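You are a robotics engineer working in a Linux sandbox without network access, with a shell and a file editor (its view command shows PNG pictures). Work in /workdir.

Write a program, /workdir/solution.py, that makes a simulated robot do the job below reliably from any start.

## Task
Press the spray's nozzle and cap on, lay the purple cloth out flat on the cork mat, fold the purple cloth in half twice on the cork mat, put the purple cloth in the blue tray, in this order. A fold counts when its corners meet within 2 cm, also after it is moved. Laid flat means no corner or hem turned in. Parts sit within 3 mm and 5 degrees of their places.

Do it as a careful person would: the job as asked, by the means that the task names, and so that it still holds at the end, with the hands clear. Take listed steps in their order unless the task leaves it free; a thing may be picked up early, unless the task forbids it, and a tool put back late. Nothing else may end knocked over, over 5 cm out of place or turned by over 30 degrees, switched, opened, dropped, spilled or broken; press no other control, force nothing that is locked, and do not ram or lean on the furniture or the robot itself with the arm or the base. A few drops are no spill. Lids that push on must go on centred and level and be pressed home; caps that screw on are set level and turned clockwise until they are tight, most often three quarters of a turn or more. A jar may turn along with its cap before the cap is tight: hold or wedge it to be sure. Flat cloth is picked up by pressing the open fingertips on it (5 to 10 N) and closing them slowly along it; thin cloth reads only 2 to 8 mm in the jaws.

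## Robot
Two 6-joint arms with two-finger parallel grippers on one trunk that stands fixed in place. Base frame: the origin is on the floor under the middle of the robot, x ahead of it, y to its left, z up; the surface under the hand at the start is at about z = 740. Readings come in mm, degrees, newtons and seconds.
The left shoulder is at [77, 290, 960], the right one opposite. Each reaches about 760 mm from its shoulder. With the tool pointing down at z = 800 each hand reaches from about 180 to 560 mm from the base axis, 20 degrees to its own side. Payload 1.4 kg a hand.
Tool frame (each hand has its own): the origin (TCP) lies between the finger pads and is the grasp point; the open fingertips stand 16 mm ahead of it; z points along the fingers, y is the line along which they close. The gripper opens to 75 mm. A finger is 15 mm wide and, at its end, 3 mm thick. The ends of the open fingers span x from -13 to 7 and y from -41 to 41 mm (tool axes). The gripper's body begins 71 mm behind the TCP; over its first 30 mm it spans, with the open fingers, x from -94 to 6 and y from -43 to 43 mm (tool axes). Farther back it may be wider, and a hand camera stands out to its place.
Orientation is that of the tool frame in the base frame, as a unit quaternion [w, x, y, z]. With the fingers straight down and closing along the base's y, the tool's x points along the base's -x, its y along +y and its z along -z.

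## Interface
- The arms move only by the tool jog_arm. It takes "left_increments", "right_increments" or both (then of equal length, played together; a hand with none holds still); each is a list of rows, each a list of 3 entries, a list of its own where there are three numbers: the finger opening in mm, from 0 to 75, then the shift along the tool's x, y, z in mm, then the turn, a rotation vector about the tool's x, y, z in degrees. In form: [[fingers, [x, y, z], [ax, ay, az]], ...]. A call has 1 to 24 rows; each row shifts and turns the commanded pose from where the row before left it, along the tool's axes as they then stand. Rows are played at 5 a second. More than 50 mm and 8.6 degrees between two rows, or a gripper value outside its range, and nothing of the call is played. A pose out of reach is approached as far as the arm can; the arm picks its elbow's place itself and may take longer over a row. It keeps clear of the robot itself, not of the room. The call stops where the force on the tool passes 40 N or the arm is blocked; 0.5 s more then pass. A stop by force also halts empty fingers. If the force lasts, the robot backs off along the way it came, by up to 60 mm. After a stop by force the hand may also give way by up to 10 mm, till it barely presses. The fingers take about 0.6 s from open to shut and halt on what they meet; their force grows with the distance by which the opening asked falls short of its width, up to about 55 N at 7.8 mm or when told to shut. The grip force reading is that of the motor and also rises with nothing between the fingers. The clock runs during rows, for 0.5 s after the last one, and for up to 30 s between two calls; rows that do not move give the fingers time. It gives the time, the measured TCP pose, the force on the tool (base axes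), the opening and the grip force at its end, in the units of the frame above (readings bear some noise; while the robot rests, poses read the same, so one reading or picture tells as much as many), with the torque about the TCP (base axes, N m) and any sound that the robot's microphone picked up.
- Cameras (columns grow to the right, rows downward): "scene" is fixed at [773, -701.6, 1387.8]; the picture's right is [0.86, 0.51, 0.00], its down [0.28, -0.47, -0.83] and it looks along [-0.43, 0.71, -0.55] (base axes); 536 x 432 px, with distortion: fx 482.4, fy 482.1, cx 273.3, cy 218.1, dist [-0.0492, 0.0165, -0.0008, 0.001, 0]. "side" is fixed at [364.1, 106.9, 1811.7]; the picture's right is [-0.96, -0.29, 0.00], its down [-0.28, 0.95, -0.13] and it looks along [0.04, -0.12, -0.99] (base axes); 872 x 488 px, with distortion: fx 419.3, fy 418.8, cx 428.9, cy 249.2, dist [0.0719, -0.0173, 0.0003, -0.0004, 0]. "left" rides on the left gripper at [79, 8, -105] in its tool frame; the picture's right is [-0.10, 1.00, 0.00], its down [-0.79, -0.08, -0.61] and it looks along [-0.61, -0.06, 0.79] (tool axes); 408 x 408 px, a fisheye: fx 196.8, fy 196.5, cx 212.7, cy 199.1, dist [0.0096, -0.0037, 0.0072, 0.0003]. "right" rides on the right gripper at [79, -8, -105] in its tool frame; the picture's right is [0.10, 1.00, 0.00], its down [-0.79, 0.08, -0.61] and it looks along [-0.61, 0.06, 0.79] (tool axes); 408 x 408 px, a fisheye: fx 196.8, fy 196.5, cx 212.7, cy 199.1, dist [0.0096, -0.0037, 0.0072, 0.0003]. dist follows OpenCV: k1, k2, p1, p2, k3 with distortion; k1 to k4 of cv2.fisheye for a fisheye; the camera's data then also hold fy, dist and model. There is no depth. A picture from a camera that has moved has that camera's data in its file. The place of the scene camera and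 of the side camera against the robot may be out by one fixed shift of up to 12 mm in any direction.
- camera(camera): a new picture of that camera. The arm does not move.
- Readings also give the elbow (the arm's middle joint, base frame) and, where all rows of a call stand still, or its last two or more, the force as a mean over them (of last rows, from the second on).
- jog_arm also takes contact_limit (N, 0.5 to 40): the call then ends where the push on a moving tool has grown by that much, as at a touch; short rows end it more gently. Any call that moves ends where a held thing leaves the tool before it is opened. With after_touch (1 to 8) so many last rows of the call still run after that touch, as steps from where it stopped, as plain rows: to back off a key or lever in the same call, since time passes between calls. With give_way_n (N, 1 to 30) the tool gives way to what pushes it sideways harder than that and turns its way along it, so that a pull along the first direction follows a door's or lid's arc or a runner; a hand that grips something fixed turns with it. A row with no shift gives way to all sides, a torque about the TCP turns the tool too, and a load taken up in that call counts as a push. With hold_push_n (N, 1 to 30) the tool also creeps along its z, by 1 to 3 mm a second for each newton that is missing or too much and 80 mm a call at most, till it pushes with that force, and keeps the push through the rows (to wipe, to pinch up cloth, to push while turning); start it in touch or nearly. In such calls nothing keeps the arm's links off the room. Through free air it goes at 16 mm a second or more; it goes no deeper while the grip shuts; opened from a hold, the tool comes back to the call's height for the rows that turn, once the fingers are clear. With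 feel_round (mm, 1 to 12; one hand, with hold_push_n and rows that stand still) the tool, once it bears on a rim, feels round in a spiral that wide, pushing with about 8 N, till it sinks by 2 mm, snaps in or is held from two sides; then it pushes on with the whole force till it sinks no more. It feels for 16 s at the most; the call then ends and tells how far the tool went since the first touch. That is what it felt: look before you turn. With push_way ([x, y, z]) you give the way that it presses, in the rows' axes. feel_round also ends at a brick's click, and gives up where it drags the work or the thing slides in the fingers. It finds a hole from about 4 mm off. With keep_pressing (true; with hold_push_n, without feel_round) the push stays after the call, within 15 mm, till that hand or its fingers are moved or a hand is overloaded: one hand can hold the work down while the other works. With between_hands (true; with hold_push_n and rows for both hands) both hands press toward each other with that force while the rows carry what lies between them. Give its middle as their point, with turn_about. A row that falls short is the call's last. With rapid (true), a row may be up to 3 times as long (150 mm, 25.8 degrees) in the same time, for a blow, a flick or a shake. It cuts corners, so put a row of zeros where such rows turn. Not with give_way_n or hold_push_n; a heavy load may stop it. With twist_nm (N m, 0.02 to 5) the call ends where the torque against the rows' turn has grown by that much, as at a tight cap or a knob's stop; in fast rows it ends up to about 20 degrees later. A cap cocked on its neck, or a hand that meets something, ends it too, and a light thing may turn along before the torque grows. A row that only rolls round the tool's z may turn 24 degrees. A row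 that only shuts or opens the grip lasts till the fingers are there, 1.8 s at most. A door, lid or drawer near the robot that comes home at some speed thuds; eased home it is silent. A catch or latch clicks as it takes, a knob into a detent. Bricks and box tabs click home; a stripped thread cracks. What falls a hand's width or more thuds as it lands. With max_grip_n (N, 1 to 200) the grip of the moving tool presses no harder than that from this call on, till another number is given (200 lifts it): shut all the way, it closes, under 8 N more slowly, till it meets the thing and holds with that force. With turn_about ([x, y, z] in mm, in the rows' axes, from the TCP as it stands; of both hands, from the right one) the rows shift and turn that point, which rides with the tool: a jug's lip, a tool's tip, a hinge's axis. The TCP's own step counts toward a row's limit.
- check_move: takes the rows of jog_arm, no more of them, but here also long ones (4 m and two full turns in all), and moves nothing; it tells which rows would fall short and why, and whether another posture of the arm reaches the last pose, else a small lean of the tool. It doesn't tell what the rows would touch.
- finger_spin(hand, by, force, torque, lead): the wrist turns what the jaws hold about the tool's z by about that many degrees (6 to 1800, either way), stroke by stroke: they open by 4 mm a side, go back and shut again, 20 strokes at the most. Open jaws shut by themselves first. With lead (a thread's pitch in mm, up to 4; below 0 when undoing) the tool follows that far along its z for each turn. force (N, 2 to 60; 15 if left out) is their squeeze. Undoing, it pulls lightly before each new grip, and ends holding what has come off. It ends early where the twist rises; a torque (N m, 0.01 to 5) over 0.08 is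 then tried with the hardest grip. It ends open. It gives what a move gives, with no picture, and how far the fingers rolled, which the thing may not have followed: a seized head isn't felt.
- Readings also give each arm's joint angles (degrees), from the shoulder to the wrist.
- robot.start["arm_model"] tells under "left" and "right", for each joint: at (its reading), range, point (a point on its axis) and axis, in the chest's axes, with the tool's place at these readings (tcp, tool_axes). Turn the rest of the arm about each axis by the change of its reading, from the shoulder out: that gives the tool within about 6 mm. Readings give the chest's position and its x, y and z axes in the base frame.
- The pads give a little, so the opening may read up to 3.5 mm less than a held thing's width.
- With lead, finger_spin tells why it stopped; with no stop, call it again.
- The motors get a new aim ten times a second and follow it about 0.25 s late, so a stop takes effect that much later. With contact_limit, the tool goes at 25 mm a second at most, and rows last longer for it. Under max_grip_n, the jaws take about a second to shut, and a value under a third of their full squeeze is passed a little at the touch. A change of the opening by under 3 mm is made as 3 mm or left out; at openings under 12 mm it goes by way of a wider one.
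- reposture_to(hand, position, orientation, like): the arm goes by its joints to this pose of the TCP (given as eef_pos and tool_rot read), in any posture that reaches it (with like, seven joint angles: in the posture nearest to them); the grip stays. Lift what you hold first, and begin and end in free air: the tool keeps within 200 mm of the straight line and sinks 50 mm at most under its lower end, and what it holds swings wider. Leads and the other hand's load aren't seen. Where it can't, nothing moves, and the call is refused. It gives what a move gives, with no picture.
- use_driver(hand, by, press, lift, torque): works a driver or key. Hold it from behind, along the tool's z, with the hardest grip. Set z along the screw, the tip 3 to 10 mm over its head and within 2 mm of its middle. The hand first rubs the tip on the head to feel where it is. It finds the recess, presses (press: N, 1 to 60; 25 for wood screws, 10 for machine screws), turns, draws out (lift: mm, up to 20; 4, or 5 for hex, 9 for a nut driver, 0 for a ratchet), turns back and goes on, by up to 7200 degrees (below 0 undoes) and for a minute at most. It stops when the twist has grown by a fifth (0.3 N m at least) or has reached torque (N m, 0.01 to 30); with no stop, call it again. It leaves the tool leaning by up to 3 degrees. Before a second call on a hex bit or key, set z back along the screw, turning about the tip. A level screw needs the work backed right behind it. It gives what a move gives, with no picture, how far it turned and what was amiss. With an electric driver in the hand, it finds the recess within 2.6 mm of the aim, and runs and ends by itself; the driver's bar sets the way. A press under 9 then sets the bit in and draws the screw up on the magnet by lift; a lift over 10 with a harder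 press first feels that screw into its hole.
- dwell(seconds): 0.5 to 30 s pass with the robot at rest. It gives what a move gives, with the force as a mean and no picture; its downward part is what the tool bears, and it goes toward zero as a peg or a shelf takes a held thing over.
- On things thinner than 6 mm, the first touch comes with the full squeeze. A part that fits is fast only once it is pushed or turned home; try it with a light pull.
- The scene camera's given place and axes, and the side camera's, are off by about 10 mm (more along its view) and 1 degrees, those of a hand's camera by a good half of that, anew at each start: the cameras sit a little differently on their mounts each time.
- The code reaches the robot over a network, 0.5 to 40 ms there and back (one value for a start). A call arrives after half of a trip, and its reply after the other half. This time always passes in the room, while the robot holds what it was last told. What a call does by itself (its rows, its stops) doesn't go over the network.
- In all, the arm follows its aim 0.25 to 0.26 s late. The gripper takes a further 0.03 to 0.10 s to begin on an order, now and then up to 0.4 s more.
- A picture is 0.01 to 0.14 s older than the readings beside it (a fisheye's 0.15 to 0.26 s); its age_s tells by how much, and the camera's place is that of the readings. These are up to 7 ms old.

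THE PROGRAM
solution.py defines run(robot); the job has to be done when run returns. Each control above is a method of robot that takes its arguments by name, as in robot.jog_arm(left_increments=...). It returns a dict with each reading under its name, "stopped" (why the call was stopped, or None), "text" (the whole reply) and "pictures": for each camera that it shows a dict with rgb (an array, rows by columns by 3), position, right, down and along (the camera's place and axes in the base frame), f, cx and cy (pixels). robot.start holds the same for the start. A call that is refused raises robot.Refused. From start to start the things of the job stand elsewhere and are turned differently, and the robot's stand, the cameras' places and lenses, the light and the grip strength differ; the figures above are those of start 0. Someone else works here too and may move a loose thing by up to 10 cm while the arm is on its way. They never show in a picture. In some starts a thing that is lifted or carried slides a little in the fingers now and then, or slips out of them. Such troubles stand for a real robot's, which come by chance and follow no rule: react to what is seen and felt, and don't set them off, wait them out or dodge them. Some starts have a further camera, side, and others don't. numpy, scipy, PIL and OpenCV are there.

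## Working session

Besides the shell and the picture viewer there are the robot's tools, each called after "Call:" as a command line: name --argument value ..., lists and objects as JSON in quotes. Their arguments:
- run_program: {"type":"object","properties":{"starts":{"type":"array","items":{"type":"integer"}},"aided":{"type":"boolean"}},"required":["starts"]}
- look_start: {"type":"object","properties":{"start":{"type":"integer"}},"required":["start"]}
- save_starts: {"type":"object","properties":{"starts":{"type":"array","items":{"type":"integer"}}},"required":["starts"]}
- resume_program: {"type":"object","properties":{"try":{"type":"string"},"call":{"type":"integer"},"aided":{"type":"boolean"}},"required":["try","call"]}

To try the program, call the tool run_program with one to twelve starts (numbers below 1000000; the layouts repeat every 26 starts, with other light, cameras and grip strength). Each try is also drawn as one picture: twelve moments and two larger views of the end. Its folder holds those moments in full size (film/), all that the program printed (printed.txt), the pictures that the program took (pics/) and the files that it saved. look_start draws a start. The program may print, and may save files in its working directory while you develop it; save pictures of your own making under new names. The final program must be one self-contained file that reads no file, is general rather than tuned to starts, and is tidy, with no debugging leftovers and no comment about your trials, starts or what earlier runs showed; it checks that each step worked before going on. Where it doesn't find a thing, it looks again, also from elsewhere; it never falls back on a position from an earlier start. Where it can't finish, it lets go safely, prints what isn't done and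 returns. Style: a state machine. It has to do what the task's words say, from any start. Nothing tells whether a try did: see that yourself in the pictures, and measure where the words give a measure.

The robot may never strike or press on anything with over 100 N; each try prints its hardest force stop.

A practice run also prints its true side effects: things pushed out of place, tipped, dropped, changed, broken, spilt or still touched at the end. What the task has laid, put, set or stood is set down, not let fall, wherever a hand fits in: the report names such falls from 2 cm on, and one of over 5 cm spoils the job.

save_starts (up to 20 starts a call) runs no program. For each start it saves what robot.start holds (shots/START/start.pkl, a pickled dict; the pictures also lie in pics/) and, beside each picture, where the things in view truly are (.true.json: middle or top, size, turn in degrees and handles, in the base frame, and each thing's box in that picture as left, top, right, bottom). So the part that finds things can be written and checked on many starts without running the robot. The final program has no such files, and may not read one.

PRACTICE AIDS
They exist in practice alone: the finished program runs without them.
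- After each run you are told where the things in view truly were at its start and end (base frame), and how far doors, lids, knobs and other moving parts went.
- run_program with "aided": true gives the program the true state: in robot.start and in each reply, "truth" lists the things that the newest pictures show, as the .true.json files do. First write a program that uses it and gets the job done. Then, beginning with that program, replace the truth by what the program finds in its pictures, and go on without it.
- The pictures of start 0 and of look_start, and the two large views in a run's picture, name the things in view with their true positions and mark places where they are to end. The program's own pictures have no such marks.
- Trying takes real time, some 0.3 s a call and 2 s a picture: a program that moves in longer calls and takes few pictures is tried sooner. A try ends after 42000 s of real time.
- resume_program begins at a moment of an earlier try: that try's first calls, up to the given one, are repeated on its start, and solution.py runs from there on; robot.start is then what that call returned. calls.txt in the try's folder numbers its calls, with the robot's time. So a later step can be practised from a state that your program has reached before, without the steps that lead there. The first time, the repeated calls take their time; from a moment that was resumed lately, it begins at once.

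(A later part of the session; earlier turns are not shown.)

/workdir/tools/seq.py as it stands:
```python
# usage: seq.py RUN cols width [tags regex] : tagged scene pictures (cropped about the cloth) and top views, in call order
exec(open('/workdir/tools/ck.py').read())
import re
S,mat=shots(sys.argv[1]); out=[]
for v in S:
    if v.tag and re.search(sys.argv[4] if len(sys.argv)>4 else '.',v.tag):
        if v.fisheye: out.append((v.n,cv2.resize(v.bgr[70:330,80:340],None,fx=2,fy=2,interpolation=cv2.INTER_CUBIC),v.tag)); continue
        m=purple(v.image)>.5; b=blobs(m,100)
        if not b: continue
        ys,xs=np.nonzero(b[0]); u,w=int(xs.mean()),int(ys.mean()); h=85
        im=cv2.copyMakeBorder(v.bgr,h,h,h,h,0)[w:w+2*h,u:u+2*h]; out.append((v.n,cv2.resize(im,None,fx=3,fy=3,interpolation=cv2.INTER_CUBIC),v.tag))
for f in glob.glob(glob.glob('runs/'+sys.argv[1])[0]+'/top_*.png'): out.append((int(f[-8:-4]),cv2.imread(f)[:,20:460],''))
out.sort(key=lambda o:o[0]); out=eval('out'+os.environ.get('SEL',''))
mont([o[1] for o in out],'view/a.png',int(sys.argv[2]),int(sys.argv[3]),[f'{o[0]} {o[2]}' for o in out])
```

```bash
cd /workdir; cat src/job.py src/main.py src/clothsee.py
```

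```text
# ---------------------------------------------------------------- the job

class Job:
    """The state machine. Each state does one step, checks it and returns the next state."""

    # Places over the mat's middle (x, y outward, z) and postures (yaw, tilt, lean) from which a hand sees the mat.
    SIGHTS = [(-80, 250, 250, -20, 0, 0), (-20, 150, 200, -60, 15, 0), (40, 130, 185, 20, 25, 10), (-60, 110, 130, -90, -15, 10),
              (-60, 120, 230, 40, -10, -15), (60, 200, 220, -30, 35, 0), (-110, 170, 185, -30, 10, -20)]
    # Places (x, y from the mat's middle) and postures (yaw, tilt) from which the right hand sees the spray's parts.
    LOOKOUTS = [(-150, -230, -15, 0), (-40, -330, 35, 20), (0, -150, -45, 20), (60, -200, -10, 35), (-100, -100, 0, 10),
                (-100, -380, 60, -5), (-140, -140, -70, -15)]
    # The way along which the second fold is laid.
    LANE = along(105.0)

    def __init__(self, robot):
        self.rig = Rig(robot)
        self.left, self.right = self.rig.arms
        self.loose = [Nozzle, Cap]
        self.bottle = self.part = self.seen = None
        self.held_last, self.areas = [], []
        self.visits, self.recheck = {}, self.locate_tray

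    def count(self, name, most):
        """Count one more go at something, and give up if there have been too many."""
        self.visits[name] = self.visits.get(name, 0) + 1
        if self.visits[name] > most:
            raise GiveUp(f"{name} did not work in {most} goes")
        return self.visits[name]

    def calibrate(self):
        """Find the mat, and fit both arms' models and the fixed cameras to it."""
        rig = self.rig
        self.count("finding the mat", 3)
        rig.mat = Mat.find([View(rig.picture(name)) for name in rig.fixed])
        if rig.mat is None:
            raise Failed("the mat is not to be seen")
        middle = vec(np.clip(rig.mat.centre[0], 420.0, 470.0), *rig.mat.centre[1:])
        glide(rig, {arm: home(arm) for arm in rig.arms}, {arm: [OPEN] for arm in rig.arms})
        for arm in rig.arms:
            side = arm.kin.sign
            for x, y, z, yaw, tilt, lean in self.SIGHTS:
                pose = middle + vec(x, side * y, z), tool_axes(side * yaw, tilt, side * lean)
                if arm.margin(*pose) > 2.0:
                    glide(rig, {arm: pose})
                    arm.look()
            glide(rig, {arm: home(arm)})
            if len(arm.model.poses) < 4:
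                raise Failed(f"the {arm.side} hand's camera does not show the mat")
        return self.find_parts

    def find_parts(self):
        """Look over the bench for the bottle and the loose parts."""
        rig, arm, kind = self.rig, self.right, self.loose[0]
        go = self.count(f"putting the {kind.name} on", 9)
        views = [rig.look("scene")]
        views = views if rig.fixed["scene"] is not None else []
        wanted = [Bottle] + [kind for kind in self.loose[::-1] if not isinstance(arm.held, kind)]
        rig.posts = {}
        for x, y, yaw, tilt in self.LOOKOUTS:
            pose = vec(max(min(rig.mat.centre[0], 500.0) + x, 290.0), rig.mat.centre[1] + y, 985.0), tool_axes(yaw, tilt)
            if strain(arm, *pose) < 1000.0:
                glide(rig, {arm: pose}, None if arm.held else {arm: [OPEN]})
                views.append(arm.look())
            if len(views) > 3:
                found = {}
                for each in wanted:
                    found[each] = each.find(views, rig.mat, [part for part in found.values() if part])
                if all(found.values()):
                    break
        st('found', 'bottle', 'nozzle', 'cap')
        rig.posts = {part.name: part.post for part in found.values() if part}
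        if found[Bottle] is None:
            raise Failed("the bottle is not to be seen standing on the bench")
        self.bottle, self.part = found[Bottle], found.get(kind)
        self.bottle.orient(views)
        return self.push_part if arm.held else self.inspect_part if self.part else self.check_part

    def inspect_part(self):
        """See from close by how the part rests."""
        arm, part, views = self.right, self.part, []
        out = outward(arm, part.centre)
        for turn in (-35.0, 35.0, None, 90.0, -90.0):
            turn = wrap(2.0 * (heading(self.part.axis) - out)) / 2.0 if turn is None else turn
            views.append(peek(arm, part.centre, out + turn))
            if len(views) > 1:
                self.part = type(part).rested(views, self.rig.mat, part.centre, (3.5, 1.5, 0.5, 0.2))
                log('   inspect', self.part.centre, self.part.axis, [round(self.part.agreement(view), 2) for view in views])
                st('seen', part.name)
                if max(self.part.agreement(view) for view in views[-2:]) < 0.6:
                    raise Failed(f"the {part.name} is not where it was seen")
                if self.part.orient(views):
                    self.rig.posts[part.name] = self.part.post
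                    return self.take_part if self.part.axis[2] < -0.7 else self.turn_part
        raise Failed(f"the {part.name}'s open end is not to be seen")

    def turn_part(self):
        self.count(f"standing the {self.part.name} up", 8)
        self.part = turn_over(self.right, self.part)
        return self.inspect_part

    def take_part(self):
        """Pick the standing part up with a tilt of the hand that also suits the push."""
        arm, part = self.right, self.part
        picks = grasp_poses(arm, part, FINE)[1] + 0.1 * np.abs(wrap(FINE_YAWS - outward(arm, part.centre)))
        puts = pressing_costs(arm, self.bottle, part.seat + part.hold, FINE)
        costs = picks + puts.reshape(-1, 72).min(1).repeat(72) + np.abs(FINE_TILTS - 10.0)
        log('   take', yt(FINE[costs.argmin()]), costs.min(), picks[costs.argmin()])
        awkward = costs.min() > puts.min() + 100.0 or FINE_TILTS[costs.argmin()] > max(FINE_TILTS[puts.argmin()], 10.0) + 6.0
        if awkward and norm(part.centre - free_spot(self.rig, part)) > 80.0:
            self.count(f"fetching the {part.name}", 4)
            grasp(arm, part, FINE[(picks + np.abs(FINE_TILTS - 10.0)).argmin()])
            self.part = type(part)(put_aside(arm) + UP * part.height)
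            return self.inspect_part
        grasp(arm, part, FINE[costs.argmin()])
        return self.push_part

    def push_part(self):
        if not push_on(self.right, self.bottle):
            put_aside(self.right)
            raise Failed("the part did not go on the bottle")
        let_go(self.right)
        return self.check_part

    def check_part(self):
        """Measure how high the part sits on the bottle."""
        arm, bottle, kind = self.right, self.bottle, self.loose[0]
        views = [peek(arm, bottle.foot + UP * 80.0, outward(arm, bottle.centre) + turn) for turn in (55.0, -55.0)]
        bottle.fit(views, (3.0, 1.0, 0.3, 0.1))
        self.rig.posts["bottle"] = bottle.post
        seat = bottle.foot + UP * (kind.seat + kind.length / 2)
        part = kind(seat + UP * 8.0, -UP).fit(views, (3.5, 1.0, 0.3, 0.1), [UP])
        proud = part.centre[2] - seat[2]
        log('RESULT', kind.name, part.centre - seat, [round(each.agreement(view), 2) for view in views for each in (part, bottle)])
        st('end', kind.name, 'bottle')
        if max(part.agreement(view) for view in views) < 0.45:
            raise Failed(f"the {kind.name} is not on the bottle")
        if proud > 1.8 and self.count(f"pressing the {kind.name} home", 99) <= 3:
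            press_home(arm, bottle, kind)
            return self.check_part
        if proud > 3.0:
            raise GiveUp(f"the {kind.name} sits {proud:.0f} mm too high")
        self.loose.pop(0)
        return self.find_parts if self.loose else self.locate_tray

    def locate_tray(self):
        self.count("finding the tray", 4)
        self.rig.tray = find_tray(self.rig)
        return self.look_at_cloth

    def on_mat(self, points):
        return (np.abs(self.rig.mat.local(points)) < MAT_HALF + 2.0).all()

    def look_at_cloth(self):
        """Tell from the cloth's outline whether it lies flat on the mat, or else how to open it further."""
        self.count("laying the cloth flat", 70)
        self.recheck = self.look_at_cloth
        seen = self.seen = survey(self.rig)
        quad = Quad(seen)
        show(seen, quad, 'look')
        leeway = min(sum(area > 0.9 for area in self.areas), 3)
        straight = quad.sides.min() > SIDE - 18.0 - leeway and max(quad.gaps.max(), quad.wobble) < 13.0 + leeway
        if straight and seen.area > 0.935 - 0.005 * leeway and self.on_mat(quad.corners):
            self.held_last, self.areas = [], []
            return self.fold_first
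        self.areas.append(seen.area)
        stuck = len(self.areas) > 4 and max(self.areas[-4:]) < min(max(self.areas[:-4]) + 0.03, 0.88)
        away = np.abs(self.rig.mat.local(seen.centre)).max() > 170.0
        return self.fetch_cloth if stuck or away else self.spread_cloth

    def fetch_cloth(self):
        """Bring the cloth to the mat with one hand, which also shakes its folds out."""
        self.held_last, self.areas = [], []
        fetch(self.rig, self.seen, sorted(self.seen.corners, key=lambda corner: norm(corner.point - self.rig.mat.centre) + corner.angle))
        return self.look_at_cloth

    def spread_cloth(self):
        """Spread the cloth from two corners. While it stays doubled, pinch farther in, which takes the upper layer alone."""
        doubled = len(self.areas) > 1 and self.areas[-1] < min(self.areas[-2] + 0.05, 0.72)
        draw('spread', self.seen.area > 0.72)
        return self.spread_from(self.seen.corners, 46.0 if doubled else PAR['depth'])

    def spread_from(self, corners, depth):
        grips = choose_grips(self.rig, self.seen, corners, self.held_last, depth)
        if grips is None:
            return self.fetch_cloth
        unlike, tips, postures = grips
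        mark(tips, unlike)
        self.held_last = spread(self.rig, self.seen, tips, postures, PAR['open'])
        return self.look_at_cloth

    def fold_first(self):
        """Fold the near edge onto the far one, along a lane that leaves the strip where both hands fit at its near end."""
        rig, way = self.rig, along(PAR['lane1'])
        self.count("folding the cloth", 14)
        before()
        draw('fold1')
        edge = take_edge(rig, self.seen, Edge.facing(rig, Quad(self.seen), along(0.0), [Rake(*g) for g in PAR['g1']]), 1)
        middle = rig.mat.centre + np.clip(vec(460.0, -70.0, MAT_Z) - rig.mat.centre, [-8.0, 10.0, 0.0], [8.0, 10.0, 0.0])
        fold_over(rig, edge, middle - way * SIDE / 4.0, way, 1)
        return self.check_first

    def check_first(self):
        """Where one half juts out beyond the other, the outline is wider or longer than half the cloth."""
        self.recheck = self.check_first
        self.seen = survey(self.rig)
        quad = Quad(self.seen)
        show(self.seen, quad, 'fold1')
        short, long = np.sort(quad.sides).reshape(2, 2)
        if not (self.on_mat(quad.corners) and 135.0 < short[0] and short[1] < PAR['short'] and SIDE - 14.0 < long[0] and long[1] < SIDE + PAR['long']):
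            return self.start_over("the first fold's corners do not meet", self.open_strip)
        return self.fold_second

    def open_strip(self):
        """Spread the once folded cloth from the corners of its upper half."""
        draw('spread', False)
        return self.spread_from([corner for corner in self.seen.corners if corner.point[0] > self.seen.centre[0]], 36.0)

    def open_square(self):
        """Shake the twice folded cloth out from the loose corner of its top layer."""
        loose = along(heading(self.LANE) - 135.0)
        fetch(self.rig, self.seen, sorted(self.seen.corners, key=lambda corner: -corner.point @ loose)[:2], 38.0)
        return self.look_at_cloth

    def fold_second(self):
        """Fold the strip's near end onto its far one."""
        rig, way = self.rig, along(PAR['lane2'])
        draw('fold2')
        edge = take_edge(rig, self.seen, Edge.facing(rig, Quad(self.seen), along(PAR['lane1'] - 90.0), [Rake(*g) for g in PAR['g2']]), 2)
        middle = vec(max(rig.mat.centre[0] - 60.0, PAR['mid2']), rig.mat.centre[1] + PAR['y2'], MAT_Z)
        fold_over(rig, edge, middle - way * SIDE / 4.0, way, 2)
        return self.check_second

    def neat(self, quad):
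        """Whether an outline is that of four layers with their corners together."""
        return 128.0 < quad.sides.min() and quad.sides.max() < PAR['quarter']

    def check_second(self):
        self.recheck = self.check_second
        self.seen = survey(self.rig)
        quad = Quad(self.seen)
        show(self.seen, quad, 'fold2')
        if not (self.on_mat(quad.corners) and self.neat(quad)):
            return self.start_over("the second fold's corners do not meet", self.open_square)
        return self.stow_cloth

    def stow_cloth(self):
        rig = self.rig
        self.count("putting the cloth in the tray", 10)
        rig.tray = find_tray(rig)
        tow(rig, self.left, pinch_crease(rig, self.seen, self.left, self.LANE))
        return self.check_tray

    def check_tray(self):
        """See that the cloth lies inside the tray and is still folded."""
        rig = self.rig
        self.recheck = self.check_tray
        views = list(over_tray(rig, [(30.0, 230.0, 25.0), (20.0, 370.0, -10.0)]))
        seen = outline_in(views, self.seen.plan, Tray.FLOOR + 3.0)
        if seen is None:
            return self.start_over("the cloth is not in the tray", self.look_at_cloth)
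        self.seen = seen
        quad = Quad(seen)
        show(seen, quad, 'tray')
        if np.abs(rig.tray.local(seen.points)).max() > Tray.HALF + 4.0 or not self.neat(quad):
            return self.start_over("the cloth does not lie folded in the tray", self.open_square)
        return self.finish

    def start_over(self, reason, state):
        print(f"{reason}: laying it out again")
        self.held_last, self.areas, self.recheck = [], [], self.look_at_cloth
        return state

    def finish(self):
        glide(self.rig, {arm: home(arm) for arm in self.rig.arms})
        print("The nozzle and the cap are on, and the cloth lies in the tray, folded twice.")

    def recover(self):
        """Get the hands clear after a step that did not work, and start again from what is to be seen."""
        rig = self.rig
        if rig.mat is None:
            return self.calibrate
        if not self.loose:
            self.put_cloth_down()
        for arm in rig.arms:
            if arm.held is None and arm.width < 30.0:
                arm.fingers(arm.width + 20.0, 3)
            if arm.point[2] < 940.0:
                arm.move(at_height(arm.point, min(arm.point[2] + 100.0, 950.0)), arm.axes, step=15.0)
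        return self.find_parts if self.loose else self.recheck

    def put_cloth_down(self):
        """Lay down a cloth that is still held."""
        arms = holding(self.rig)
        if len(arms) == 2:
            self.rig.play({arm: path(arm.aimed, tip_pose(at_height(tip_of(arm.aimed), MAT_Z + 25.0), arm.aimed[1]), 20.0) for arm in arms})
            release(self.rig, arms)
        elif arms:
            other = self.left if arms[0] is self.right else self.right
            glide(self.rig, {other: home(other)}, {other: [OPEN]})
            drape(self.rig, arms[0])

    def stand_down(self, reason):
        """Let go of everything safely and tell what is left undone."""
        try:
            if self.right.held is not None:
                put_aside(self.right)
            self.recover()
        except (Failed, self.rig.robot.Refused) as trouble:
            print(f"The hands could not be got clear: {trouble}")
        undone = [f"the {kind.name} is not on" for kind in self.loose] + ["the cloth does not lie folded twice in the tray"]
        print(f"Not done: {', '.join(undone)} ({reason}).")


def run(robot):
    job = Job(robot)
    state = job.calibrate
    try:
        while state is not None:
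            try:
                state = state()
            except (Failed, robot.Refused) as trouble:
                print(f"{state.__name__}: {trouble}")
                job.count("recovering", 60)
                state = job.recover
    except GiveUp as reason:
        job.stand_down(reason)


# ---------------------------------------------------------------- seeing the cloth

SIDE = 297.0


def purple(image):
    """How purple each pixel is, from 0 to 1."""
    red, green, blue = np.moveaxis(image / (image.sum(-1, keepdims=True) + 0.08), -1, 0)
    return np.clip(np.minimum((red + blue) / 2.0 - green, 3.0 * (np.minimum(red, blue) - green)) / 0.075, 0.0, 1.0)


def bare(image):
    """How surely each pixel shows the bench, the mat or the tray, from 0 to 1."""
    return (1.0 - purple(image)) * ((image.max(-1) > 0.55) | (image[..., 0] > 1.5 * image[..., 2] + 0.05))


class TopMap:
    """A plan of the bench at 1 mm a cell; rows run along x and columns along y."""

    def __init__(self, low, high):
        self.low = np.asarray(low, float)[:2]
        x, y = np.meshgrid(np.arange(low[0], high[0]), np.arange(low[1], high[1]), indexing="ij")
        self.xy = np.stack([x, y], -1)

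    def of(self, view, image, z):
        return view.sample(image, np.dstack([self.xy, np.full(self.xy.shape[:2], z)]))


def cloth_map(views, plan, z=MAT_Z + 2.0):
    """Cells that some view shows purple and none shows as bare bench, mat or tray."""
    cloth, ground = (np.max([plan.of(view, kind(view.image), z) for view in views], axis=0) for kind in (purple, bare))
    return (cloth > 0.5) & (ground < 0.5)


class Outline:
    """The cloth's outline on the bench, as points 1 mm apart, with its convex corners."""

    def __init__(self, mask, plan, views):
        self.mask, self.plan, self.views = mask, plan, views
        contour = max(cv2.findContours(mask.astype(np.uint8), cv2.RETR_EXTERNAL, cv2.CHAIN_APPROX_NONE)[0], key=len)
        points = ndimage.gaussian_filter1d(contour[:, 0, ::-1] + plan.low, 1.5, axis=0, mode="wrap")
        points = np.vstack([points, points[:1]])
        length = np.concatenate([[0.0], np.cumsum(norm(np.diff(points, axis=0)))])
        steps = np.arange(0.0, length[-1], 1.0)
        self.points = np.column_stack([np.interp(steps, length, column) for column in points.T] + [0 * steps + MAT_Z])
        self.area = cv2.contourArea(contour) / SIDE ** 2
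        self.centre = at_height(plan.xy[mask].mean(0), MAT_Z)
        if self.turning(20).sum() < 0:
            self.points = self.points[::-1]
        turning = self.turning(22)
        peaks = (turning == ndimage.maximum_filter1d(turning, 41, mode="wrap")) & (turning > 28.0)
        self.corners = [Corner(self, index) for index in np.flatnonzero(peaks)]

    def turning(self, reach):
        ahead = np.roll(self.points, -reach, 0) - self.points
        return wrap(heading(ahead) - heading(np.roll(ahead, reach, 0)))

    def stretch(self, first, last):
        return self.points[np.arange(first, last) % len(self.points)]


class Corner:
    """A convex corner of the outline: its point, its inner angle and the direction into the cloth."""

    def __init__(self, outline, index):
        self.index = index
        self.point = outline.points[index]
        back, ahead = outline.stretch(index - 40, index - 8)[::-1], outline.stretch(index + 8, index + 40)
        self.sides = [unit(side[16:].mean(0) - side[:16].mean(0)) for side in (back, ahead)]
        self.angle = np.degrees(np.arccos(np.clip(self.sides[0] @ self.sides[1], -1.0, 1.0)))
        self.inward = unit(unit(back.mean(0) - self.point) + unit(ahead.mean(0) - self.point))


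class Quad:
    """Four straight lines fitted to an outline. The corners run anticlockwise."""

    def __init__(self, outline):
        points = outline.points
        box = np.pad(cv2.boxPoints(cv2.minAreaRect(points[:, :2].astype(np.float32))), [(0, 0), (0, 1)], constant_values=MAT_Z)
        corners = box[np.argsort(heading(box - box.mean(0)))].astype(float)
        for _ in range(4):
            ways = np.roll(corners, -1, 0) - corners
            share = ((points[:, None] - corners) * ways).sum(-1) / norm(ways) ** 2
            off = np.cross(points[:, None] - corners, unit(ways))[..., 2]
            lines = []
            for k in range(4):
                near = (np.abs(off).argmin(1) == k) & (np.abs(share[:, k] - 0.5) < 0.42)
                slope, shift = np.polyfit(share[near, k], off[near, k], 1) if near.sum() > 20 else (0.0, 0.0)
                out = np.cross(unit(ways[k]), UP)
                lines.append((corners[k] + shift * out, ways[k] + slope * out))
            corners = np.array([p + u * np.cross(q - p, v)[2] / np.cross(u, v)[2] for (p, u), (q, v) in zip(lines[-1:] + lines, lines)])
        self.corners, self.centre = corners, corners.mean(0)
        self.ways = np.roll(corners, -1, 0) - corners
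        self.sides = norm(self.ways)
        self.gaps = norm(points[:, None] - corners).min(0)
        self.wobble = np.abs(off).min(1).max()


def reach_of(view, point, way, aside):
    """How far the cloth reaches from a point near its middle along a way, on lines moved aside by up to a vector."""
    steps = np.arange(85.0, 200.0, 0.5)
    points = point + steps[:, None] * way + np.linspace(0.0, 1.0, 7)[:, None, None] * aside
    red, _, blue = np.moveaxis(view.image, -1, 0)
    cork = view.sample((red - blue) / (red + blue + 0.05), points) > 0.12
    bench = view.sample(bare(view.image), points) > 0.85
    return float(np.median(steps[(cork | bench).argmax(1)]))


class Tray:
    """The blue tray: a square with a low rim."""

    HALF, FLOOR, RIM = 108.0, 744.0, 770.0

    def __init__(self, centre, yaw):
        self.centre, self.axes = at_height(centre, self.FLOOR), rot(2, yaw)

    @classmethod
    def find(cls, views, mat):
        """The tray, if the views together show all of it."""
        plan = TopMap(mat.centre - [250.0, 100.0, 0.0], mat.centre + [480.0, 620.0, 0.0])
        mask = np.zeros(plan.xy.shape[:2], bool)
        for view in views:
            red, green, blue = np.moveaxis(view.image / (view.image.sum(-1, keepdims=True) + 0.1), -1, 0)
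            shown = ((green - red > 0.05) & (blue - green > 0.06)).astype(np.float32)
            mask |= (plan.of(view, shown, cls.FLOOR) > 0.5) & (plan.of(view, shown, cls.RIM) > 0.5)
        patches = blobs(mask, 5000)
        if not patches:
            return None
        centre, sides, yaw = cv2.minAreaRect(plan.xy[patches[0]].astype(np.float32))
        log('   tray', np.array(centre) - mat.centre[:2], np.array(sides), yaw)
        return cls(centre, (yaw + 45.0) % 90.0 - 45.0) if np.abs(np.array(sides) - 2.0 * cls.HALF).max() < 22.0 else None

    def local(self, points):
        return ((points - self.centre) @ self.axes)[..., :2]
```

```bash
cd /workdir; head -40 runs/079_start3/dev.txt; tools/py tools/seq.py 079_start3 4 360 2>&1 | tail -3
```

```text
[274] STATE fold_second 385.4
[278]    hover left (-2, 30) 0.0
[282]       halves left 153.0 154.0 [148,148,-141,-143][58,48,58,63]
[286] STOP jog_arm stopped in row 15 (left hand): the held thing left the tool; the commanded pose is now the measured one
[295]       halves left 145.0 130.0 [150,131,-126,-129][66,53,67,72]
[295]    E2 0 12.0 w 2.8 (-2, 30)
[304]       halves left 140.0 124.0 [145,120,-118,-120][29,21,41,46]
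[304]    E2 1 13.0 w 2.5 (-2, 30)
[310]       halves left 141.5 125.5 [144,121,-116,-117][29,21,45,50]
[310]    E2 2 13.0 w 2.5 (-2, 30)
[316]       halves left 140.0 126.5 [145,122,-114,-116][26,19,48,53]
[316]    E2 3 10.5 w 3.4 (-2, 30)
[319]     lay 20 along [1,23,-13,4] out [54,28,60,50] z [22,52,67,54] w [3.4]
[322]     lay 0 along [-91,-53,-55,-60] out [70,55,71,70] z [8,1,5,1] w [3.4]
[325]     lay 1 along [-139,-102,-101,-107] out [68,60,73,73] z [8,1,13,3] w [3.4]
[327] STATE check_second 463.8
[332]    QUAD fold2 area 0.24 sides [134.  180.3 143.7 138.8] gaps [ 7.  10.7  9.3  9.2] wob 9.6
[332]    TRUE fold2 0.27 top 776.0 sides [38. 18. 11. 34.] z [ 8.  1. 13.  3.]
[332]    MISS2 fold2 max 38 first ['[17,-33,7]', '[2,-5,-10]'] second ['[-3,33,-5]', '[12,5,12]']
[333] CHECKPOINT stow_cloth t 469.0 call 333
[333] END 469.0 {'finding the mat': 1, 'finding the tray': 1, 'laying the cloth flat': 6}
```

```bash
cd /workdir; cat src/exp_base.py src/exp_job.py src/exp_fold3.py; cat tools/dev.sh
```

```text
import random
def tc(): return np.array([world(c) for c in T('cloth')['own_corners']])
def yt(A): return int(heading(-A[:,0])),int(round(np.degrees(np.arcsin(-A[2,0]))))
def spy(tag):
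    if MATTRUE[0] is None or not globals().get('SPY'): return
    W[0].rig.look('scene').tag=tag; log('   spy',tag,[(int(norm(tc()-tip_of(a.pose)).argmin()),ints(min(tc()-tip_of(a.pose),key=norm)),a.width) for a in W[0].rig.arms],ints(tc()))
LAST={}
import random
def LEAN():
    LAST['lean']=random.choice(globals().get('LEANS',[0.,25.])); return LAST['lean']
def before():
    if MATTRUE[0] is not None: LAST['before']=tc()
def px(plan,p): return tuple(np.int32(np.array(plan.xy.shape[:2])-1-(np.asarray(p)[:2]-plan.low))[::-1].tolist())
def save_top():
    im=LAST['im']; plan=LAST['plan']; c=LAST['c']
    u,v=px(plan,c); u=int(np.clip(u,240,im.shape[1]-240)); v=int(np.clip(v,220,im.shape[0]-220))
    out=im[v-220:v+220,u-240:u+240].copy()
    cv2.putText(out,LAST['text'],(5,432),0,.7,(0,255,255),2); cv2.imwrite(LAST['file'],out)
def mark(tips,unlike):
    for p in tips.values(): cv2.circle(LAST['im'],px(LAST['plan'],p),9,(0,255,0),2)
    LAST['text']+=f' u{unlike:.0f}'; save_top()
    if MATTRUE[0] is not None: log('   choose',round(unlike),[(int(norm(tc()-p).argmin()),int(norm(tc()-p).min())) for p in tips.values()])
def show(o,q,tag):
    plan=o.plan; view=o.views[0]
    im=np.clip(plan.of(view,view.image,745)[::-1,::-1,::-1]*190,0,255).astype(np.uint8).copy()
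    for p in o.points[::4]: cv2.circle(im,px(plan,p),0,(0,255,255),-1)
    for k in o.corners: cv2.putText(im,str(int(k.angle)),px(plan,k.point-k.inward*16),0,.55,(255,255,255),1)
    text=f'{tag} a{o.area:.2f}'
    log('   QUAD',tag,'area',round(o.area,3),'sides',q.sides,'gaps',q.gaps,'wob',round(q.wobble,1))
    if MATTRUE[0] is not None:
        C=tc(); t=T('cloth'); text+=f" o{t['lies_open']}"
        for i,p in enumerate(C):
            cv2.circle(im,px(plan,p),4,(0,0,255),-1);cv2.putText(im,f'{i}:{int(p[2]-743)}',px(plan,p+[-16,0,0]),0,.55,(0,0,255),1)
        log('   TRUE',tag,t['lies_open'],'top',t['top_z'],'sides',norm(C-np.roll(C,-1,0)).round(),'z',(C[:,2]-743).round())
        if tag=='fold1' and 'before' in LAST:
            B=LAST['before']; far=np.argsort(-B[:,0]); prs=[(i,min(far[2:],key=lambda j:abs(B[j,1]-B[i,1]))) for i in sorted(far[:2],key=lambda i:-B[i,1])]
            LAST['m1']=max(norm(C[i]-C[j]) for i,j in prs); LAST['prs']=prs; log('   MISS1',ints(prs),[ints(C[i]-C[j]) for i,j in prs])
            text+=' m'+str([int(norm(C[i]-C[j])) for i,j in prs])
        if tag in('fold2','tray') and 'prs' in LAST:
            (a,b),(c,d)=LAST['prs']; m=int(norm(C[:,None]-C).max())
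            log('   MISS2',tag,'max',m,'first',[ints(C[i]-C[j]) for i,j in LAST['prs']],'second',[ints(C[i]-C[j]) for i,j in ((c,a),(d,b))])
            text+=f' m{m}'; LAST['m2']=m
    LAST.update(im=im,plan=plan,text=text,c=o.centre,file=f'top_{NCALL[0]:04d}.png'); save_top()
    for v in o.views: v.tag='survey_'+tag
    closeups(q,tag)
PAR=dict(want1=0.,want2=0.,g3=0.,short=170.,long=30.,quarter=180.,skew=0.,taut=0,ease=-3.)
PROFS=dict(old=[(35.,30.),(0.,14.)],high=[(24.,75.),(7.,32.),(0.,12.)])
BASE=dict(jaws='t',jw=.3,depth=26.,open=44.,prof=PROFS['high'],ease=-3.)
PAR.update(BASE)
def draw(what,good=True):
    c=random.choice; v={}
    if not globals().get('DRAW'): return
    if what=='spread':
        PAR.update(BASE)
        if good:
            v=dict(c([dict(jaws='t',depth=26.,open=44.),dict(jaws='t',depth=20.,open=36.),dict(jaws='y',depth=24.,open=38.,jw=1.),dict(jaws='r',depth=26.,open=40.,jw=1.)]),p=c(['old','high','high']),ease=c([-8.,-3.]))
            PAR['prof']=PROFS[v['p']]
    if what=='fold1': v=dict(taut=c([0,-3.]),ease=-3.,want1=c([0.,4.]))
    if what=='fold2': v=dict(skew=c([0.,8.,16.]),want2=4.)
    PAR.update(v); log('DRAW',what,v)
def ints(a): return str(np.round(a).astype(int).tolist()).replace(' ','')
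def truehalves(arm,way):
    if MATTRUE[0] is None: return ''
    d=tc()-tip_of(arm.pose); return ints(d@way)+ints(d@np.cross(way,UP))
def rel(tag,arms,way,wish):
    if MATTRUE[0] is None or not globals().get('SPY'): return
    v=W[0].rig.look('scene'); v.tag=tag; d=tc()-at_height(np.mean([tip_of(a.pose) for a in arms],0),743)
    log('   ',tag,int(angle_between(arms[0].axes,wish)),'along',ints(d@way),'out',ints(d@np.cross(way,UP)),'z',ints(d[:,2]),'w',[a.width for a in arms])
def closeup(arm,point,yaw,tag):
    pts=at_height(point,787.)+45*np.stack([np.cos(np.radians(YAWS)),np.sin(np.radians(YAWS)),0*YAWS],-1)
    cost=np.abs(wrap(YAWS-yaw))+2*np.abs(TILTS-20)+strain(arm,pts,POSTURES,(0.,60.)); k=cost.argmin()
    if cost[k]>1000: return log('   no closeup')
    other=[a for a in arm.rig.arms if a is not arm][0]
    glide(arm.rig,{arm:(pts[k]+UP*70,POSTURES[k]),other:home(other)}); arm.move(pts[k],POSTURES[k]); v=arm.look(); v.tag='close_'+tag; arm.shift(UP*70)
def closeups(q,tag):
    rig=W[0].rig
    if not globals().get('CLOSE'): return
    if tag=='fold1' and q.sides.min()<175:
        closeup(rig.left,q.corners[(q.corners@vec(1,1,0)).argmax()],-120,tag); closeup(rig.right,q.corners[(q.corners@vec(1,-1,0)).argmax()],120,tag)
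    if tag=='fold2' and q.sides.max()<190:
        closeup(rig.right,q.corners[(q.corners@vec(1,-1,0)).argmax()],120,tag)
def next_variant():
    for i,v in enumerate(globals().get('VARIANTS',[])):
        try: os.mkdir(f'/tmp/var_{TAG}_{i}')
        except FileExistsError: continue
        PAR.update(v); log('VARIANT',v); return
def tag(v,t): v.tag=t
def tw(n): return world(T(n)['centre'])
def st(tag,*names):
    if MATTRUE[0] is None: return
    log('   ',tag,[(n,tw(n).round(1).tolist(),T(n).get('yaw'),T(n).get('tilt')) for n in names if any(n in k for k in W[0].truth)])
def misalign(arm,held,bottle):
    if MATTRUE[0] is None: return
    believed=arm.point+arm.axes@held.centre-bottle.centre; true=tw(held.name)-tw('bottle')+UP*13.5
    e=true-believed; a=unit(np.cross(arm.axes[:,1],UP))
    log('   MISALIGN ahead',round(e@a,1),'side',round(e@arm.axes[:,1],1),'z',round(e[2],1),yt(arm.axes))
def print(*a): log('PRINT',*a)
def experiment(w,rig,extra):
    G=globals()
    if rig is None: job=Job(w); w.rig=job.rig; name='calibrate'
    else: job,name=extra
    name=(rig and G.get('FORCE')) or name
    state=getattr(job,name); next_variant()
    if not hasattr(job.rig,'tray'): job.rig.tray=None
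    if rig is not None: job.recheck=job.look_at_cloth if job.rig.tray else job.locate_tray
    for a in job.rig.arms: a.__dict__.setdefault('empty',SHUT)
    if G.get('SHUTS') and rig is None:
        for i in range(99):
            try: os.mkdir(f'/tmp/var_{TAG}_s{i}'); G['SHUT']=SHUTS[i%len(SHUTS)]; log('SHUT',SHUT); break
            except FileExistsError: pass
    if not hasattr(job,'seen'):
        job.seen=survey(job.rig) if not job.loose and name!='look_at_cloth' else None
    now=lambda: getattr(job.rig,'reply',{'t':0})['t']
    try:
        while state and state.__name__ not in STOP and now()<G.get('TMAX',400):
            log('STATE',state.__name__,now())
            try: state=state()
            except (Failed,w.Refused) as e:
                log('FAILED',e); state=None if G.get('NOREC') else job.recover
            if state and state.__name__=='find_parts' and G.get('NOSPRAY'):
                job.loose=[]; job.rig.posts={'bottle':Bottle(tw('bottle')-UP*13.5).post}; state=job.locate_tray
            if state and state.__name__=='finish' and G.get('LOOP'): log('DONE',now()); job.visits={}; state=job.start_over('again',job.open_square)
            if state and G.get('LOOP') and MATTRUE[0] is not None:
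                if state.__name__=='fold_second' and LAST.get('m1',0)>20: state=job.start_over('miss1',job.open_strip)
                if state.__name__=='stow_cloth' and LAST.get('m2',0)>32: state=job.start_over('miss2',job.open_square)
            if state and state.__name__ in CHECK: checkpoint(state.__name__,(job,state.__name__))
    except GiveUp as e: job.stand_down(e)
    log('END',now(),job.visits)

PAR.update(hov=12., dip=1.3, lead=6., drag=70., turn=180., taut=(0,0), over=(0.,0.), wide=0., widest=4., h=9., smooth=1.5, lane1=62., lane2=20., mid2=440., y2=50.,
    g1=(((34,16),(44,0)),((25,25),(31,31))), g2=(((45,18),(55,0)),((45,24),(55,0))))
def nearest(p,way):
    if MATTRUE[0] is None: return ''
    d=(tc()-p)@rot(2,heading(way)); return ' '.join(f'{i}:{ints(d[i])}' for i in np.argsort(norm(d))[:2] if norm(d[i])<50)
def held(tag,way):
    if MATTRUE[0] is None: return
    rig=W[0].rig; rig.look('scene').tag=tag
    if globals().get('HANDS') and tag in HANDS:
        for a in rig.arms: a.glimpse().tag=tag
    log('   ',tag,[(a.side[0],yt(a.axes),a.width,nearest(tip_of(a.pose),way)) for a in rig.arms],'all',ints((tc()-at_height(tip_of(rig.left.pose)+tip_of(rig.right.pose),1486)/2)@rot(2,heading(way))) if tag in('hang','turn') else '')
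def lying(tag,edge):
    if MATTRUE[0] is None: return
    rig=W[0].rig
    for a in rig.arms: a.glimpse().tag=tag
    C=tc(); out=[]
    for a,e in edge.ends.items():
        d=np.column_stack([(C-e)@edge.way,(C-e)@edge.sides[a],C[:,2]-MAT_Z]); out.append(a.side[0]+' '+' '.join(f'{i}:{ints(d[i])}' for i in range(4) if norm(d[i])<70))
    log('   ',tag,*out)
def draw(*a): pass
#!/bin/bash
# usage: dev.sh "python settings"   (dev build of the state machine)
cd /workdir; (cat src/kin.py src/view.py src/calib.py src/arm.py src/plan.py src/parts.py src/spray.py src/clothsee.py src/cloth.py src/fold.py src/job.py src/main.py src/dev.py src/exp_base.py src/exp_job.py src/exp_fold3.py $EXTRA; echo "STOP=();CHECK=()"; echo "$1") > solution.py; python3 -m py_compile solution.py
```

```bash
cd /workdir; cat src/exp_two.py; for r in 067 068 069 072 073 074 075 076 077 078; do echo "== $r"; grep -E "VARIANT|taken|try" runs/${r}_*/dev.txt | cut -c1-190 | head -8; done
```

```text
def fold_second(self):
    rig = self.rig; quad = Quad(self.seen)
    holds = {a: holds_at(quad, along(-90. * a.kin.sign), along(180.), *PAR['g2c'])[0] for a in rig.arms}
    opening = PAR['g2c'][0] + PAR['out']
    strokes = {a: h.way * opening for a, h in holds.items()}
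    tips = {a: h.pin - strokes[a] / 2.0 for a, h in holds.items()}
    postures = rake_postures(tips, strokes)
    for a, view in hover(rig, self.seen, tips, postures).items(): holds[a].refine(view)
    for go in range(2):
        scrape(rig, holds, postures, PAR['dips'][1])
        rise(rig, rig.arms, UP * 35.); held('lifted', holds)
        rig.play({a: path(a.aimed, tip_pose(h.pin + UP * 10, postures[a]), 10.) + [None] for a, h in holds.items()})
        rig.play({a: [(a.aimed[0] + (-holds[a].way * 15 + UP * 4) * i / 6., a.aimed[1]) for i in range(1, 7)] for a in rig.arms}, {a: np.linspace(SHUT, 50., 7)[1:] for a in rig.arms})
        rise(rig, rig.arms, UP * 40.); lying('back', holds, False)
Job.fold_second = fold_second
== 067
[269] VARIANT {'g2c': (24.0, 20.0)}
[285]     taken l w7.0 (-1, 14) 0:[-9,-19,1] 1:[-5,-10,9] r w1.7 (-3, 14) 2:[-4,-14,19] 3:[-9,-21,3]
[300]     taken l w3.9 (-1, 14) 0:[-4,-16,17] 1:[-3,-14,19] r w3.4 (-2, 15) 2:[-1,-24,8] 3:[-2,-21,2]
== 068
[269] VARIANT {'g2c': (31.0, 20.0)}
[285]     taken l w2.8 (-1, 14) 0:[-4,-12,15] 1:[-5,2,17] r w7.6 (-3, 14) 2:[-2,-14,18] 3:[-7,-19,2]
[300]     taken l w5.3 (-1, 15) 0:[-3,-13,16] 1:[-4,1,19] r w6.2 (-2, 14) 2:[-1,-21,17] 3:[-10,-22,3]
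== 069
[269] VARIANT {'g2c': (24.0, 20.0), 'dips': (0, 3.6), 'push': 12.0}
[285]     taken l w8.4 (0, 14) 0:[-8,-23,3] 1:[-6,-13,8] r w5.0 (-3, 14) 2:[-4,-15,19] 3:[-9,-21,3]
[300]     taken l w6.7 (0, 14) 0:[-13,-22,2] 1:[-5,-18,7] r w3.6 (-3, 14) 2:[-4,-18,19] 3:[-7,-23,4]
== 072
[269] VARIANT {'g2c': (26.0, 18.0)}
== 073
[269] VARIANT {'g2c': (32.0, 18.0)}
== 074
[269] VARIANT {'g2c': (26.0, 18.0), 'dips': (0, 1.7)}
== 075
[269] VARIANT {'g2c': (27.0, 18.0), 'rake_up': 7.0}
== 076
[269] VARIANT {'g2c': (28.0, 18.0), 'dips': (0, 2.0), 'push': 14.0, 'endpush': 0.15}
== 077
[269] VARIANT {'g2c': (28.0, 18.0), 'dips': (0, 1.3), 'push': 14.0, 'endpush': 0.15}
== 078
[269] VARIANT {'g2c': (36.0, 18.0), 'dips': (0, 2.0), 'push': 12.0, 'endpush': 0.15}
```

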